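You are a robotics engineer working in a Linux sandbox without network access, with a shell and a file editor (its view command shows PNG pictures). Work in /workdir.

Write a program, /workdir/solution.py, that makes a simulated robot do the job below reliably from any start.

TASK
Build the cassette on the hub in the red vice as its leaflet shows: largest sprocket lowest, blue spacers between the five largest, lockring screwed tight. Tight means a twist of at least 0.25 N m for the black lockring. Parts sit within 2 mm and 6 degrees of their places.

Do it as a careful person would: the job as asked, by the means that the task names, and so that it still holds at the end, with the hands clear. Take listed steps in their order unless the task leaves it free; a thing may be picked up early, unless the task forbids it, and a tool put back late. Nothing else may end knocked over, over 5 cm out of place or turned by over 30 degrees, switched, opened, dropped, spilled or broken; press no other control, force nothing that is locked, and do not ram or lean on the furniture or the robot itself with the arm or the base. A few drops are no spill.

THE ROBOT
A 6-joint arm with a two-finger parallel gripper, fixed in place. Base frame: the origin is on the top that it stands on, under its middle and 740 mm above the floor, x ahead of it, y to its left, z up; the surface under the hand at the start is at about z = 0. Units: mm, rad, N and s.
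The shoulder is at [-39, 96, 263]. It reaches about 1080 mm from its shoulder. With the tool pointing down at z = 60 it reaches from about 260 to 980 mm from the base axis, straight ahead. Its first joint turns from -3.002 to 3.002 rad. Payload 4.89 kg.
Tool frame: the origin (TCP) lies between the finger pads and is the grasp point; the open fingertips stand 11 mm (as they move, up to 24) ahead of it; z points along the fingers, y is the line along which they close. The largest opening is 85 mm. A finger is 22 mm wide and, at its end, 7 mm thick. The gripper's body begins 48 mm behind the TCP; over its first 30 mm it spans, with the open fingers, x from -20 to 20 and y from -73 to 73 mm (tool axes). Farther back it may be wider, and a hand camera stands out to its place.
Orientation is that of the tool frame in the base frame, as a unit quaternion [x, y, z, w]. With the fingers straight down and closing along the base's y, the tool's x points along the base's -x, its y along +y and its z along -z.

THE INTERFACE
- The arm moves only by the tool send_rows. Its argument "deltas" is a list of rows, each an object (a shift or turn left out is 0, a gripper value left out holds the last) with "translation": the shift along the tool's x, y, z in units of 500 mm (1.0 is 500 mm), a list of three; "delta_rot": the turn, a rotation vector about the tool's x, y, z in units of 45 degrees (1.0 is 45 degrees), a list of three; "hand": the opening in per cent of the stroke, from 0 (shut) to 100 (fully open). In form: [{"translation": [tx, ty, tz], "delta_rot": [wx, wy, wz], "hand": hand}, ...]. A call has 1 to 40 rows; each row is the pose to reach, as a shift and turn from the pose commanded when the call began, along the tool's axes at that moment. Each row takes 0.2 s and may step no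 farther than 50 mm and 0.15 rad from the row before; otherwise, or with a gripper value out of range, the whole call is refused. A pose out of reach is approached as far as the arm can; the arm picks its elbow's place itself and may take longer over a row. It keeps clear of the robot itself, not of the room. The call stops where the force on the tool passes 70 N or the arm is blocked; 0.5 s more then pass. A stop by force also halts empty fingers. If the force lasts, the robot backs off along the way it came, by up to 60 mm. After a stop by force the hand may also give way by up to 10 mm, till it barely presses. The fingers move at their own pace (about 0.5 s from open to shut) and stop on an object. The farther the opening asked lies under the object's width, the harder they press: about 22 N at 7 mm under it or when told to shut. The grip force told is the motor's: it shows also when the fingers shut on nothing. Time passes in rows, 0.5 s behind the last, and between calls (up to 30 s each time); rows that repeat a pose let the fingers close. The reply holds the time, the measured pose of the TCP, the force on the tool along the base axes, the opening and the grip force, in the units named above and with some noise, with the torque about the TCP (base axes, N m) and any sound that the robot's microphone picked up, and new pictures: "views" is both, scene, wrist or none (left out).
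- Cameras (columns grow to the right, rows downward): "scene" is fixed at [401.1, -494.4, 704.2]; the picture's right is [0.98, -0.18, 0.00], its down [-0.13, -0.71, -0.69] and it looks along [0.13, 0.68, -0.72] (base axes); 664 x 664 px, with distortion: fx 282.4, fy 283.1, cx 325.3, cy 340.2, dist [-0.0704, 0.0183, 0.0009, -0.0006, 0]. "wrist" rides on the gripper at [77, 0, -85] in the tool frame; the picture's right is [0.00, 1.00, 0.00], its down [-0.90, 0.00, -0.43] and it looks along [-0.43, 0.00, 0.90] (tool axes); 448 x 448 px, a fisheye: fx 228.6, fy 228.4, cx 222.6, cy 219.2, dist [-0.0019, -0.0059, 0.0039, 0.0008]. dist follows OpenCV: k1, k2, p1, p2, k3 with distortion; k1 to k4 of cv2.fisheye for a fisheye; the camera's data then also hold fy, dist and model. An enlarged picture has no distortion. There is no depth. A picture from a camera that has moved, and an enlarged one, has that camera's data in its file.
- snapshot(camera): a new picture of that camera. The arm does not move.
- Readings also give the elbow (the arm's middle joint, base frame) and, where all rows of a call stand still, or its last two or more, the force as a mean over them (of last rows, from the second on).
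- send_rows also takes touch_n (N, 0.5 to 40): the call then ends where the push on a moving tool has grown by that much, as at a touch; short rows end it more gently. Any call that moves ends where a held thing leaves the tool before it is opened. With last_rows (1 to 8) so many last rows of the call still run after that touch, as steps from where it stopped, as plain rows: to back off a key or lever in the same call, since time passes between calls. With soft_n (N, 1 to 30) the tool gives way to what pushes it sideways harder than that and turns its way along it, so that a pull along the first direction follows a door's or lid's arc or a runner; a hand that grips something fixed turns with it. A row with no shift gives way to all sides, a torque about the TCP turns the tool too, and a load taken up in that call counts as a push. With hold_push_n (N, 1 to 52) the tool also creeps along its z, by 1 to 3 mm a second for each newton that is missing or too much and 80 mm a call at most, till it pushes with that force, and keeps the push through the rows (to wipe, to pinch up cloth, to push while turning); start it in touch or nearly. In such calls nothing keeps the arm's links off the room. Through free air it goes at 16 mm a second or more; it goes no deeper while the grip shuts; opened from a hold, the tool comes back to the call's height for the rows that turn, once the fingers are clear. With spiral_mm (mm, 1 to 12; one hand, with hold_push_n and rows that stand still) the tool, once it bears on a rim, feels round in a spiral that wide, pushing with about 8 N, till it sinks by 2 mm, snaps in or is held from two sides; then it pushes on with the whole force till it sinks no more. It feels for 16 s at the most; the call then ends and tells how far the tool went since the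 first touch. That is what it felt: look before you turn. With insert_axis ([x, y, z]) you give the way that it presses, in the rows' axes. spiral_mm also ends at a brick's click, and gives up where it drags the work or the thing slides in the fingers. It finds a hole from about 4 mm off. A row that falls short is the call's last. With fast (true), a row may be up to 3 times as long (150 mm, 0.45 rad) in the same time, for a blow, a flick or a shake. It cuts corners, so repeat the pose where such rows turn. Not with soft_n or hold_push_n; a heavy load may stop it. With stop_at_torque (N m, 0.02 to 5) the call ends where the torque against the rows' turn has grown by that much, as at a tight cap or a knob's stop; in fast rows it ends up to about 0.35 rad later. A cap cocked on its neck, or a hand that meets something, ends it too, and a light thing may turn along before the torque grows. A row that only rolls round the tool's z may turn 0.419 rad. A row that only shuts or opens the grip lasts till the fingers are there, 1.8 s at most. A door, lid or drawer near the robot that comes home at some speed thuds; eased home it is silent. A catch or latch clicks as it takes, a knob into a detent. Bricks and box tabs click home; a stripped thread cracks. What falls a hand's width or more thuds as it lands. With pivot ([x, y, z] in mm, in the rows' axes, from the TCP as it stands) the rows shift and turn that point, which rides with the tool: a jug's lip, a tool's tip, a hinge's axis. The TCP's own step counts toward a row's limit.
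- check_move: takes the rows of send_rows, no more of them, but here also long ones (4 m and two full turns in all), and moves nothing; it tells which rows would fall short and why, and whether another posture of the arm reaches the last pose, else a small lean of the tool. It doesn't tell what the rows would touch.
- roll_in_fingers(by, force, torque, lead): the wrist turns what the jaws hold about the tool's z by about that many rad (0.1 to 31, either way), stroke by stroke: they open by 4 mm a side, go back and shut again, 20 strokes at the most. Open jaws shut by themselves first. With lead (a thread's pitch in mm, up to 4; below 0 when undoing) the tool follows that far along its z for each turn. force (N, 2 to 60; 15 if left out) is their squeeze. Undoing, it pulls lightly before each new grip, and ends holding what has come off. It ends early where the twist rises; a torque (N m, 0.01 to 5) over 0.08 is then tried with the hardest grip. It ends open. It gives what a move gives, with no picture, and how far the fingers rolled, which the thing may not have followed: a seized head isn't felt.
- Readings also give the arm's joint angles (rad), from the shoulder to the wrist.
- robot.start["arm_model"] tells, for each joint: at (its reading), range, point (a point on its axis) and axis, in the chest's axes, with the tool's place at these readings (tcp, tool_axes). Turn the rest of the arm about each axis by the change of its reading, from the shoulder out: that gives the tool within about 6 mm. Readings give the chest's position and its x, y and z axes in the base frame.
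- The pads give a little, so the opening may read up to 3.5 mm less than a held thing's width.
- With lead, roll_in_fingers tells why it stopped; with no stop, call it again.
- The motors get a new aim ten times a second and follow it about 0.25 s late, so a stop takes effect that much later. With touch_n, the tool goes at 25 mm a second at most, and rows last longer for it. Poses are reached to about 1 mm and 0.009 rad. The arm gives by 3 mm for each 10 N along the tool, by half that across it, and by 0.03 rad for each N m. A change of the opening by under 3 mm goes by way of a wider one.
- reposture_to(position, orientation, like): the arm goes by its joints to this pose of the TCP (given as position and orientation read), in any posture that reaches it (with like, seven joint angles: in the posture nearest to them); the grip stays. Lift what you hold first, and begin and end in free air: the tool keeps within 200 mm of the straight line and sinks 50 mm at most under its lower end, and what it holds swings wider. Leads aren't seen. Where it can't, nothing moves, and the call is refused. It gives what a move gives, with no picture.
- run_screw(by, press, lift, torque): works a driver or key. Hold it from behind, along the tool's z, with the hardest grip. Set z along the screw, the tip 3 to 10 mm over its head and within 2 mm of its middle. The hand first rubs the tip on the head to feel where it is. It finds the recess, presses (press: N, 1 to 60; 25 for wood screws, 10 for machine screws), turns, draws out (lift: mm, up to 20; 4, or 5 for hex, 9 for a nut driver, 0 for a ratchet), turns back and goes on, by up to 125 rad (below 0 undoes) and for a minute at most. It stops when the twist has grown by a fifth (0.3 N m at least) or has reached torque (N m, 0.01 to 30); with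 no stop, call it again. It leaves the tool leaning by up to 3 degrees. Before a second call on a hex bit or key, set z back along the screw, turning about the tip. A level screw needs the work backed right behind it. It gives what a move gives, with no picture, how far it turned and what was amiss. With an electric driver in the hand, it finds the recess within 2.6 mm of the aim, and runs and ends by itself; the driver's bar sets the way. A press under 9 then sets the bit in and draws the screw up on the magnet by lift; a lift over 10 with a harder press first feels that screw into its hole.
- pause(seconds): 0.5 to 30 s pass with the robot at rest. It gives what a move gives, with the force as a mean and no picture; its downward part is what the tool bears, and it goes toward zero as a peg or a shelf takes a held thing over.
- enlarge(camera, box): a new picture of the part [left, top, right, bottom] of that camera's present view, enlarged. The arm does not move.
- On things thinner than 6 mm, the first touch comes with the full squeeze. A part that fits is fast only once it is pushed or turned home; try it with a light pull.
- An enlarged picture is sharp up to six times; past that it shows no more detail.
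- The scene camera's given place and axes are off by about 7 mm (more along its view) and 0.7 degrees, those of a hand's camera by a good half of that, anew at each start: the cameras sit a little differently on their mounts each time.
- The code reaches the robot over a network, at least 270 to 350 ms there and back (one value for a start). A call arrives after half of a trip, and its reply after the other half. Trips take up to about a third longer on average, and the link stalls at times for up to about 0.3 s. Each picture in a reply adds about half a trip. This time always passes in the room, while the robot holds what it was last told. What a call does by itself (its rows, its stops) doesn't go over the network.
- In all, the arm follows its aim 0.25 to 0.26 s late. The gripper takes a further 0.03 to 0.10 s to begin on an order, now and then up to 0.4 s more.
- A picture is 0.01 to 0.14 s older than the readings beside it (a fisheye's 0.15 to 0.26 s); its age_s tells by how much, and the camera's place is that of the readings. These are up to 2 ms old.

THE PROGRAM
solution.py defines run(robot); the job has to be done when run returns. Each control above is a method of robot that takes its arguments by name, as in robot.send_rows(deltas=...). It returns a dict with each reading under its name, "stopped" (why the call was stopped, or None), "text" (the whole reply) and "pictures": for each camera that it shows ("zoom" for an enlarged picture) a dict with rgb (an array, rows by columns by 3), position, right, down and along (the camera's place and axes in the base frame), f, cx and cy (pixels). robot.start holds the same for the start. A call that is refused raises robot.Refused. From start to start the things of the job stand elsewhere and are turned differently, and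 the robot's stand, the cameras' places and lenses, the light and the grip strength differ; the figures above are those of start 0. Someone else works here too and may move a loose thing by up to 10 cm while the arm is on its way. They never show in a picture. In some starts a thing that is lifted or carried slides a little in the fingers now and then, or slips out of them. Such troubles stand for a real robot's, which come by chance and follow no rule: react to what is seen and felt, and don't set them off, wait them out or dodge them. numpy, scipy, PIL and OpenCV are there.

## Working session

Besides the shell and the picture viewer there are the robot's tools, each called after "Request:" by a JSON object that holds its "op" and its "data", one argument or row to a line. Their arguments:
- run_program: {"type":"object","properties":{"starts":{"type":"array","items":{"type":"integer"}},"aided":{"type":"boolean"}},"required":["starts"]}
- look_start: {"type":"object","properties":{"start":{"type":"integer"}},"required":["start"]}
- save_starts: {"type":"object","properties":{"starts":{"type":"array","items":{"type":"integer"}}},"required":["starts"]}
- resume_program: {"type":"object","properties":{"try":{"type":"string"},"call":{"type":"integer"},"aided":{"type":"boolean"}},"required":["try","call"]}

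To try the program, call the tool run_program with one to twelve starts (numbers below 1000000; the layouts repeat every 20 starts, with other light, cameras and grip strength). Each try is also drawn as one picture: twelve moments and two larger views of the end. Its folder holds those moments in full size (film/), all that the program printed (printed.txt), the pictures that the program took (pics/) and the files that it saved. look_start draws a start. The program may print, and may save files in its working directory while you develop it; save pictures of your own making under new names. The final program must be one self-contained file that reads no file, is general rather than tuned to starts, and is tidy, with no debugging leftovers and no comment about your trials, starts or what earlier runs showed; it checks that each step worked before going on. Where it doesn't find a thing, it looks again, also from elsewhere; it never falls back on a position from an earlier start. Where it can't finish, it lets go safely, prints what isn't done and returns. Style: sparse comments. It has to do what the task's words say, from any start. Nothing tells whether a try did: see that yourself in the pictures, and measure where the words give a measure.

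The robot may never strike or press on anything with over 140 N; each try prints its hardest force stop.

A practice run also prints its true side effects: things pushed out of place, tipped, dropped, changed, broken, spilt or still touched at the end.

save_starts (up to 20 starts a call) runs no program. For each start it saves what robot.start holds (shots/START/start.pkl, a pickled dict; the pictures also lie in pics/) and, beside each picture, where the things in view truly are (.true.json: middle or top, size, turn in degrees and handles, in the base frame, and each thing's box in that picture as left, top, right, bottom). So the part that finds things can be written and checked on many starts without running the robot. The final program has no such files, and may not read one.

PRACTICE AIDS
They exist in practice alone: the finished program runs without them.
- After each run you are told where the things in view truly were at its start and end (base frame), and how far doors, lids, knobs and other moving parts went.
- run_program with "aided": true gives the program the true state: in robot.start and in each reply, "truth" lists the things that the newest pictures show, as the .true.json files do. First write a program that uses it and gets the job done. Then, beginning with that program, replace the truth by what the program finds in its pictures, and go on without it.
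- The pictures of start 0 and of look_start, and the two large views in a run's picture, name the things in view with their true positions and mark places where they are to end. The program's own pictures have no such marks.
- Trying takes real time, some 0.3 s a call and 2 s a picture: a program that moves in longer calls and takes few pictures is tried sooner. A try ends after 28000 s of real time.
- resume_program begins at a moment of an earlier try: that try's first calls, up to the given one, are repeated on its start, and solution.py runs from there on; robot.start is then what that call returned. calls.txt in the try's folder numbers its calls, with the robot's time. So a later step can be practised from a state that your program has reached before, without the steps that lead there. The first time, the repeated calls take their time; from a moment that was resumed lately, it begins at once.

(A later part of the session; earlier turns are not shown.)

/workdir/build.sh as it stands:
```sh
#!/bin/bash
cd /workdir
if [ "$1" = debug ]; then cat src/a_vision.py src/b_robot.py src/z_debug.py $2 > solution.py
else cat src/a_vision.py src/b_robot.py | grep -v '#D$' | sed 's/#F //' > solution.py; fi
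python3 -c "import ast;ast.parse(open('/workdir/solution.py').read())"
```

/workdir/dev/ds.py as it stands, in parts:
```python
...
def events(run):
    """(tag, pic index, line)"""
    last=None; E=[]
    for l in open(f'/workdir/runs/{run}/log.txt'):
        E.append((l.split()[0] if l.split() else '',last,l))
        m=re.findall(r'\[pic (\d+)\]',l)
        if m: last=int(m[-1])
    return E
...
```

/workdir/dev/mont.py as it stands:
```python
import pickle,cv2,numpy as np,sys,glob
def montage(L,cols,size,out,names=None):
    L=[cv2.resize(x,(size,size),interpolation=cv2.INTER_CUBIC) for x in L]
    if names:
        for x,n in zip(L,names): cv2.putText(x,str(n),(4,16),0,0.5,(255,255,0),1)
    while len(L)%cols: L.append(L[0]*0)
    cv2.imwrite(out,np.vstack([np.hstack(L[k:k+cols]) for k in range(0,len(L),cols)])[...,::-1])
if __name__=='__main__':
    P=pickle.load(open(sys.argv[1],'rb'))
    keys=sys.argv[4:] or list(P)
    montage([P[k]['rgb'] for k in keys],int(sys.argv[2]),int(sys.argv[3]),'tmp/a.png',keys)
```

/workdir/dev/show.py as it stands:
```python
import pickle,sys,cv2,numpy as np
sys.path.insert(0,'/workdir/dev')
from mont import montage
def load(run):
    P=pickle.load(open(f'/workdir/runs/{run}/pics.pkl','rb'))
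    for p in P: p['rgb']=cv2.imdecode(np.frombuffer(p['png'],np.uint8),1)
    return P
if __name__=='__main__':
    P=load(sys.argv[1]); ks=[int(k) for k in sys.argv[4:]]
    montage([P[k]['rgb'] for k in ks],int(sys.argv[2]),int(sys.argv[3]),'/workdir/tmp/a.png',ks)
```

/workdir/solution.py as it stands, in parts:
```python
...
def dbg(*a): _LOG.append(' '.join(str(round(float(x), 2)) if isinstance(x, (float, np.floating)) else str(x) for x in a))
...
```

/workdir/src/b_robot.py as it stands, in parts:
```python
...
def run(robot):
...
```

Request:
{"op": "run_program", "data": {
  "starts": [121,123,126,131,134,138]
}}

```text
start 121: the program ran to its end; ended at 439 s after 231 calls; force stops 0; side effects: none; picture: runs/023_start121/film.png
truly, at the start (base frame, mm): eighteen-tooth sprocket middle [204.0, 382.0, 15.0], turned 44.0 degrees; sprocket spacer middle [371.0, 753.0, 15.0], turned 46.0 degrees; seventeen-tooth sprocket middle [131.0, 458.0, 15.0], turned 44.0 degrees; sprocket spacer middle [534.0, 713.0, 15.0], turned 46.0 degrees; sixteen-tooth sprocket middle [61.0, 532.0, 15.0], turned 44.0 degrees; sprocket spacer middle [480.0, 765.0, 15.0], turned 46.0 degrees; fifteen-tooth sprocket middle [276.0, 450.0, 15.0], turned 44.0 degrees; sprocket spacer middle [426.0, 817.0, 15.0], turned 46.0 degrees; fourteen-tooth sprocket middle [204.0, 527.0, 15.0], turned 44.0 degrees; thirteen-tooth sprocket middle [133.0, 601.0, 16.0], turned 44.0 degrees; twelve-tooth sprocket middle [468.0, 659.0, 16.0], turned 46.0 degrees; black lockring middle [273.0, 748.0, 7.0], turned 42.0 degrees; sprocket rest middle [168.0, 492.0, 7.0], turned 44.0 degrees; leaflet middle [123.0, 869.0, 133.0], turned 48.0 degrees; ball ring middle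 [-49.0, 444.0, 8.0], turned 45.0 degrees; gear ring middle [15.0, 380.0, 15.0], turned 45.0 degrees
truly, at the end (base frame, mm): eighteen-tooth sprocket middle [277.0, 642.0, 119.0], turned 44.0 degrees; sprocket spacer middle [371.0, 753.0, 15.0], turned 46.0 degrees; seventeen-tooth sprocket middle [277.0, 642.0, 124.0], turned 45.0 degrees; sprocket spacer middle [515.0, 401.0, 2.0], turned 42.0 degrees; sixteen-tooth sprocket middle [271.0, 646.0, 144.0], turned 48.0 degrees; fifteen-tooth sprocket middle [276.0, 450.0, 15.0], turned 44.0 degrees; sprocket spacer middle [277.0, 642.0, 126.0], turned -24.0 degrees; fourteen-tooth sprocket middle [204.0, 527.0, 15.0], turned 44.0 degrees; thirteen-tooth sprocket middle [133.0, 601.0, 16.0], turned 44.0 degrees; twelve-tooth sprocket middle [468.0, 659.0, 16.0], turned 46.0 degrees; black lockring middle [273.0, 748.0, 7.0], turned 42.0 degrees; sprocket rest middle [168.0, 492.0, 7.0], turned 44.0 degrees; leaflet middle [123.0, 869.0, 133.0], turned 48.0 degrees; ball ring middle [-49.0, 444.0, 8.0], turned 45.0 degrees; gear ring middle [15.0, 380.0, 15.0], turned 45.0 degrees; planet cage middle [79.0, 316.0, 14.0], turned 45.0 degrees
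Trying the 18-tooth sprocket again: it slipped out.
Trying the spacer again: it slipped out.
Trying the 17-tooth sprocket again: it slipped out.
Trying the spacer again: it slipped out.
Trying the 16-tooth sprocket again: it slipped out.
Stopped: the 16-tooth sprocket was not found. Not fitted: 16-tooth sprocket, spacer, 15-tooth sprocket, spacer, 14-tooth sprocket, 13-tooth sprocket, 12-tooth sprocket, lockring

start 123: the program ran to its end; ended at 405 s after 215 calls; force stops 0; side effects: none; picture: runs/023_start123/film.png
truly, at the start (base frame, mm): eighteen-tooth sprocket middle [380.0, 107.0, 15.0], turned -1.0 degrees; sprocket spacer middle [742.0, 321.0, 16.0], turned 8.0 degrees; seventeen-tooth sprocket middle [381.0, 212.0, 15.0], turned -1.0 degrees; sprocket spacer middle [847.0, 190.0, 16.0], turned 8.0 degrees; sixteen-tooth sprocket middle [383.0, 315.0, 15.0], turned -1.0 degrees; sprocket spacer middle [836.0, 264.0, 16.0], turned 8.0 degrees; fifteen-tooth sprocket middle [480.0, 106.0, 15.0], turned -1.0 degrees; sprocket spacer middle [825.0, 338.0, 16.0], turned 8.0 degrees; fourteen-tooth sprocket middle [481.0, 211.0, 15.0], turned -1.0 degrees; thirteen-tooth sprocket middle [483.0, 314.0, 16.0], turned -1.0 degrees; twelve-tooth sprocket middle [761.0, 187.0, 16.0], turned 8.0 degrees; black lockring middle [659.0, 393.0, 7.0], turned 27.0 degrees; leaflet middle [471.0, 570.0, 133.0], turned 0.0 degrees; sprocket rest middle [431.0, 211.0, 7.0], turned -1.0 degrees; gear ring middle [230.0, 308.0, 15.0], turned 0.0 degrees; ball ring middle [230.0, 398.0, 8.0], turned 0.0 degrees
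truly, at the end (base frame, mm): eighteen-tooth sprocket middle [600.0, 308.0, 119.0], turned 0.0 degrees; sprocket spacer middle [600.0, 308.0, 126.0], turned -63.0 degrees; seventeen-tooth sprocket middle [600.0, 308.0, 124.0], turned 0.0 degrees; sprocket spacer middle [849.0, 189.0, 15.0], turned 10.0 degrees; sixteen-tooth sprocket middle [606.0, 310.0, 145.0], turned -9.0 degrees; fifteen-tooth sprocket middle [480.0, 106.0, 15.0], turned -1.0 degrees; sprocket spacer middle [825.0, 338.0, 16.0], turned 8.0 degrees; fourteen-tooth sprocket middle [481.0, 211.0, 15.0], turned -1.0 degrees; thirteen-tooth sprocket middle [483.0, 314.0, 16.0], turned -1.0 degrees; twelve-tooth sprocket middle [761.0, 187.0, 16.0], turned 8.0 degrees; black lockring middle [659.0, 393.0, 7.0], turned 27.0 degrees; sprocket rest middle [431.0, 211.0, 7.0], turned -1.0 degrees; leaflet middle [471.0, 570.0, 133.0], turned 0.0 degrees; gear ring middle [230.0, 308.0, 15.0], turned 0.0 degrees; ball ring middle [230.0, 398.0, 8.0], turned 0.0 degrees; planet cage middle [230.0, 218.0, 14.0], turned 0.0 degrees
Trying the spacer again: it slipped out.
Trying the 17-tooth sprocket again: it slipped out.
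Trying the spacer again: it slipped out.
Trying the 16-tooth sprocket again: it slipped out.
Stopped: the 16-tooth sprocket was not found. Not fitted: 16-tooth sprocket, spacer, 15-tooth sprocket, spacer, 14-tooth sprocket, 13-tooth sprocket, 12-tooth sprocket, lockring

start 126: the program ran to its end; ended at 175 s after 101 calls; force stops 0; side effects: none; picture: runs/023_start126/film.png
truly, at the start (base frame, mm): eighteen-tooth sprocket middle [472.0, 91.0, 15.0], turned 13.0 degrees; sprocket spacer middle [674.0, 180.0, 15.0], turned 17.0 degrees; seventeen-tooth sprocket middle [449.0, 194.0, 15.0], turned 13.0 degrees; sprocket spacer middle [798.0, 67.0, 15.0], turned 17.0 degrees; sixteen-tooth sprocket middle [427.0, 294.0, 15.0], turned 13.0 degrees; sprocket spacer middle [776.0, 139.0, 15.0], turned 17.0 degrees; fifteen-tooth sprocket middle [569.0, 113.0, 15.0], turned 13.0 degrees; sprocket spacer middle [754.0, 210.0, 15.0], turned 17.0 degrees; fourteen-tooth sprocket middle [547.0, 215.0, 15.0], turned 13.0 degrees; thirteen-tooth sprocket middle [524.0, 316.0, 16.0], turned 13.0 degrees; twelve-tooth sprocket middle [714.0, 51.0, 16.0], turned 17.0 degrees; black lockring middle [791.0, 313.0, 7.0], turned -19.0 degrees; ball ring middle [280.0, 348.0, 8.0], turned 0.0 degrees; gear ring middle [280.0, 258.0, 15.0], turned 0.0 degrees
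truly, at the end (base frame, mm): eighteen-tooth sprocket middle [489.0, 98.0, 14.0], turned 11.0 degrees; sprocket spacer middle [674.0, 180.0, 15.0], turned 17.0 degrees; seventeen-tooth sprocket middle [449.0, 194.0, 15.0], turned 13.0 degrees; sprocket spacer middle [798.0, 67.0, 15.0], turned 17.0 degrees; sixteen-tooth sprocket middle [427.0, 294.0, 15.0], turned 13.0 degrees; sprocket spacer middle [776.0, 139.0, 15.0], turned 17.0 degrees; fifteen-tooth sprocket middle [573.0, 115.0, 15.0], turned 9.0 degrees; sprocket spacer middle [754.0, 210.0, 15.0], turned 17.0 degrees; fourteen-tooth sprocket middle [547.0, 215.0, 15.0], turned 13.0 degrees; thirteen-tooth sprocket middle [524.0, 316.0, 16.0], turned 13.0 degrees; twelve-tooth sprocket middle [714.0, 51.0, 16.0], turned 17.0 degrees; black lockring middle [791.0, 313.0, 7.0], turned -19.0 degrees; sprocket rest middle [498.0, 205.0, 7.0], turned 13.0 degrees; planet cage middle [280.0, 168.0, 14.0], turned 0.0 degrees; spacer rest middle [736.0, 126.0, 7.0], turned 17.0 degrees; gear ring middle [280.0, 258.0, 15.0], turned 0.0 degrees
Trying the 18-tooth sprocket again: it slipped out.
Trying the 18-tooth sprocket again: the fingers do not get down beside it.
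Trying the 18-tooth sprocket again: the fingers do not get down beside it.
Trying the 18-tooth sprocket again: the fingers do not get down beside it.
Trying the 18-tooth sprocket again: the fingers do not get down beside it.
Trying the 18-tooth sprocket again: the fingers do not get down beside it.
Stopped: the 18-tooth sprocket could not be fitted. Not fitted: 18-tooth sprocket, spacer, 17-tooth sprocket, spacer, 16-tooth sprocket, spacer, 15-tooth sprocket, spacer, 14-tooth sprocket, 13-tooth sprocket, 12-tooth sprocket, lockring

start 131: the program ran to its end; ended at 1111 s after 565 calls; force stops 0; side effects: none; picture: runs/023_start131/film.png
truly, at the start (base frame, mm): eighteen-tooth sprocket middle [347.0, 146.0, 15.0], turned 3.0 degrees; sprocket spacer middle [779.0, 270.0, 16.0], turned -34.0 degrees; seventeen-tooth sprocket middle [342.0, 251.0, 15.0], turned 3.0 degrees; sprocket spacer middle [767.0, 102.0, 16.0], turned -34.0 degrees; sixteen-tooth sprocket middle [336.0, 354.0, 15.0], turned 3.0 degrees; sprocket spacer middle [809.0, 164.0, 16.0], turned -34.0 degrees; fifteen-tooth sprocket middle [447.0, 152.0, 15.0], turned 3.0 degrees; sprocket spacer middle [852.0, 226.0, 16.0], turned -34.0 degrees; fourteen-tooth sprocket middle [441.0, 257.0, 15.0], turned 3.0 degrees; thirteen-tooth sprocket middle [436.0, 360.0, 16.0], turned 3.0 degrees; twelve-tooth sprocket middle [702.0, 158.0, 16.0], turned -34.0 degrees; black lockring middle [672.0, 383.0, 7.0], turned 162.0 degrees; spacer rest middle [774.0, 188.0, 7.0], turned -34.0 degrees; sprocket rest middle [392.0, 254.0, 7.0], turned 3.0 degrees
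truly, at the end (base frame, mm): eighteen-tooth sprocket middle [599.0, 258.0, 119.0], turned 1.0 degrees; seventeen-tooth sprocket middle [599.0, 258.0, 124.0], turned 0.0 degrees; sixteen-tooth sprocket middle [599.0, 259.0, 129.0], turned 0.0 degrees; fifteen-tooth sprocket middle [599.0, 258.0, 134.0], turned 0.0 degrees; fourteen-tooth sprocket middle [599.0, 258.0, 139.0], turned 0.0 degrees; thirteen-tooth sprocket middle [598.0, 258.0, 142.0], turned 0.0 degrees; twelve-tooth sprocket middle [599.0, 258.0, 147.0], turned 0.0 degrees; black lockring middle [599.0, 258.0, 150.0], turned 42.0 degrees; spacer rest middle [772.0, 188.0, 7.0], turned -35.0 degrees; sprocket rest middle [392.0, 254.0, 7.0], turned 3.0 degrees; leaflet middle [602.0, 538.0, 133.0], turned 0.0 degrees; valve core box middle [934.0, 173.0, 12.0], turned -5.0 degrees; gear ring middle [229.0, 258.0, 15.0], turned 0.0 degrees; ball ring middle [229.0, 348.0, 8.0], turned 0.0 degrees; planet cage middle [229.0, 168.0, 14.0], turned 0.0 degrees; puncture kit middle [939.0, 73.0, 11.0], turned 86.0 degrees
Trying the 18-tooth sprocket again: it slipped out.
Trying the spacer again: it slipped out.
Trying the 17-tooth sprocket again: it slipped out.
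Trying the spacer again: it slipped out.
Trying the 16-tooth sprocket again: it slipped out.
Trying the spacer again: it slipped out.
Trying the 15-tooth sprocket again: it slipped out.
Trying the 14-tooth sprocket again: it slipped out.
Trying the 13-tooth sprocket again: it slipped out.
Trying the 12-tooth sprocket again: it slipped out.
Trying the 12-tooth sprocket again: the fingers do not get down beside it.
Trying the lockring again: it slipped out.
Trying the lockring again: it has moved.
The cassette is built and its lockring is tight.

start 134: the program ran to its end; ended at 444 s after 257 calls; force stops 0; side effects: none; picture: runs/023_start134/film.png
truly, at the start (base frame, mm): eighteen-tooth sprocket middle [355.0, 153.0, 15.0], turned -6.0 degrees; sprocket spacer middle [706.0, 296.0, 16.0], turned -21.0 degrees; seventeen-tooth sprocket middle [366.0, 258.0, 15.0], turned -6.0 degrees; sprocket spacer middle [734.0, 131.0, 16.0], turned -21.0 degrees; sixteen-tooth sprocket middle [376.0, 360.0, 15.0], turned -6.0 degrees; sprocket spacer middle [761.0, 201.0, 16.0], turned -21.0 degrees; fifteen-tooth sprocket middle [455.0, 144.0, 15.0], turned -6.0 degrees; sprocket spacer middle [787.0, 271.0, 16.0], turned -21.0 degrees; fourteen-tooth sprocket middle [465.0, 248.0, 15.0], turned -6.0 degrees; thirteen-tooth sprocket middle [475.0, 351.0, 16.0], turned -6.0 degrees; twelve-tooth sprocket middle [658.0, 170.0, 16.0], turned -21.0 degrees; black lockring middle [623.0, 394.0, 7.0], turned -112.0 degrees; sprocket rest middle [416.0, 253.0, 7.0], turned -6.0 degrees; spacer rest middle [721.0, 216.0, 7.0], turned -21.0 degrees; leaflet middle [615.0, 548.0, 133.0], turned 1.0 degrees
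truly, at the end (base frame, mm): eighteen-tooth sprocket middle [599.0, 258.0, 119.0], turned 0.0 degrees; sprocket spacer middle [706.0, 296.0, 16.0], turned -21.0 degrees; seventeen-tooth sprocket middle [598.0, 258.0, 124.0], turned 0.0 degrees; sixteen-tooth sprocket middle [392.0, 361.0, 14.0], turned -4.0 degrees; sprocket spacer middle [646.0, 249.0, 10.0], turned 9.0 degrees; fifteen-tooth sprocket middle [454.0, 144.0, 15.0], turned -5.0 degrees; sprocket spacer middle [599.0, 258.0, 126.0], turned -67.0 degrees; fourteen-tooth sprocket middle [464.0, 249.0, 15.0], turned -5.0 degrees; thirteen-tooth sprocket middle [477.0, 351.0, 16.0], turned -5.0 degrees; twelve-tooth sprocket middle [658.0, 170.0, 16.0], turned -21.0 degrees; black lockring middle [623.0, 394.0, 7.0], turned -112.0 degrees; sprocket rest middle [415.0, 253.0, 7.0], turned -5.0 degrees; ball ring middle [229.0, 348.0, 8.0], turned 0.0 degrees; gear ring middle [229.0, 258.0, 15.0], turned 0.0 degrees; leaflet middle [615.0, 548.0, 133.0], turned 1.0 degrees; planet cage middle [229.0, 168.0, 14.0], turned 0.0 degrees
Trying the 18-tooth sprocket again: it slipped out.
Trying the spacer again: it slipped out.
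Trying the 17-tooth sprocket again: it slipped out.
Trying the spacer again: it slipped out.
Trying the 16-tooth sprocket again: it slipped out.
Trying the 16-tooth sprocket again: the grip missed.
Trying the 16-tooth sprocket again: the grip missed.
Trying the 16-tooth sprocket again: the grip missed.
Trying the 16-tooth sprocket again: the grip missed.
Trying the 16-tooth sprocket again: the grip missed.
Stopped: the 16-tooth sprocket could not be fitted. Not fitted: 16-tooth sprocket, spacer, 15-tooth sprocket, spacer, 14-tooth sprocket, 13-tooth sprocket, 12-tooth sprocket, lockring

start 138: the program ran to its end; ended at 585 s after 303 calls; force stops 0; side effects: none; picture: runs/023_start138/film.png
truly, at the start (base frame, mm): eighteen-tooth sprocket middle [371.0, 122.0, 15.0], turned 15.0 degrees; sprocket spacer middle [650.0, 197.0, 15.0], turned -8.0 degrees; seventeen-tooth sprocket middle [344.0, 223.0, 15.0], turned 15.0 degrees; sprocket spacer middle [715.0, 42.0, 15.0], turned -8.0 degrees; sixteen-tooth sprocket middle [318.0, 323.0, 15.0], turned 15.0 degrees; sprocket spacer middle [725.0, 116.0, 15.0], turned -8.0 degrees; fifteen-tooth sprocket middle [467.0, 147.0, 15.0], turned 15.0 degrees; sprocket spacer middle [735.0, 191.0, 15.0], turned -8.0 degrees; fourteen-tooth sprocket middle [441.0, 249.0, 15.0], turned 15.0 degrees; thirteen-tooth sprocket middle [414.0, 348.0, 16.0], turned 15.0 degrees; twelve-tooth sprocket middle [632.0, 63.0, 16.0], turned -8.0 degrees; black lockring middle [692.0, 307.0, 7.0], turned -32.0 degrees
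truly, at the end (base frame, mm): eighteen-tooth sprocket middle [550.0, 258.0, 119.0], turned -1.0 degrees; seventeen-tooth sprocket middle [550.0, 258.0, 124.0], turned -1.0 degrees; sprocket spacer middle [554.0, -79.0, 2.0], turned -7.0 degrees; sixteen-tooth sprocket middle [550.0, 258.0, 129.0], turned 0.0 degrees; sprocket spacer middle [550.0, 258.0, 131.0], turned -67.0 degrees; fourteen-tooth sprocket middle [441.0, 249.0, 15.0], turned 15.0 degrees; thirteen-tooth sprocket middle [414.0, 348.0, 16.0], turned 15.0 degrees; twelve-tooth sprocket middle [632.0, 63.0, 16.0], turned -8.0 degrees; black lockring middle [692.0, 307.0, 7.0], turned -32.0 degrees; spacer rest middle [683.0, 122.0, 7.0], turned -8.0 degrees; puncture kit middle [890.0, 73.0, 11.0], turned 86.0 degrees; chain box middle [880.0, -52.0, 14.0], turned 93.0 degrees; valve core box middle [885.0, 173.0, 12.0], turned -5.0 degrees; sprocket rest middle [392.0, 236.0, 7.0], turned 15.0 degrees; brake pad box middle [975.0, 88.0, 15.0], turned 91.0 degrees; inner tube box middle [970.0, -42.0, 21.0], turned 88.0 degrees
Trying the 18-tooth sprocket again: it slipped out.
Trying the spacer again: it slipped out.
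Trying the 17-tooth sprocket again: it slipped out.
Trying the spacer again: it slipped out.
Trying the 16-tooth sprocket again: it slipped out.
Trying the spacer again: it slipped out.
Trying the 15-tooth sprocket again: it slipped out.
Stopped: the 15-tooth sprocket was not found. Not fitted: 15-tooth sprocket, spacer, 14-tooth sprocket, 13-tooth sprocket, 12-tooth sprocket, lockring
```

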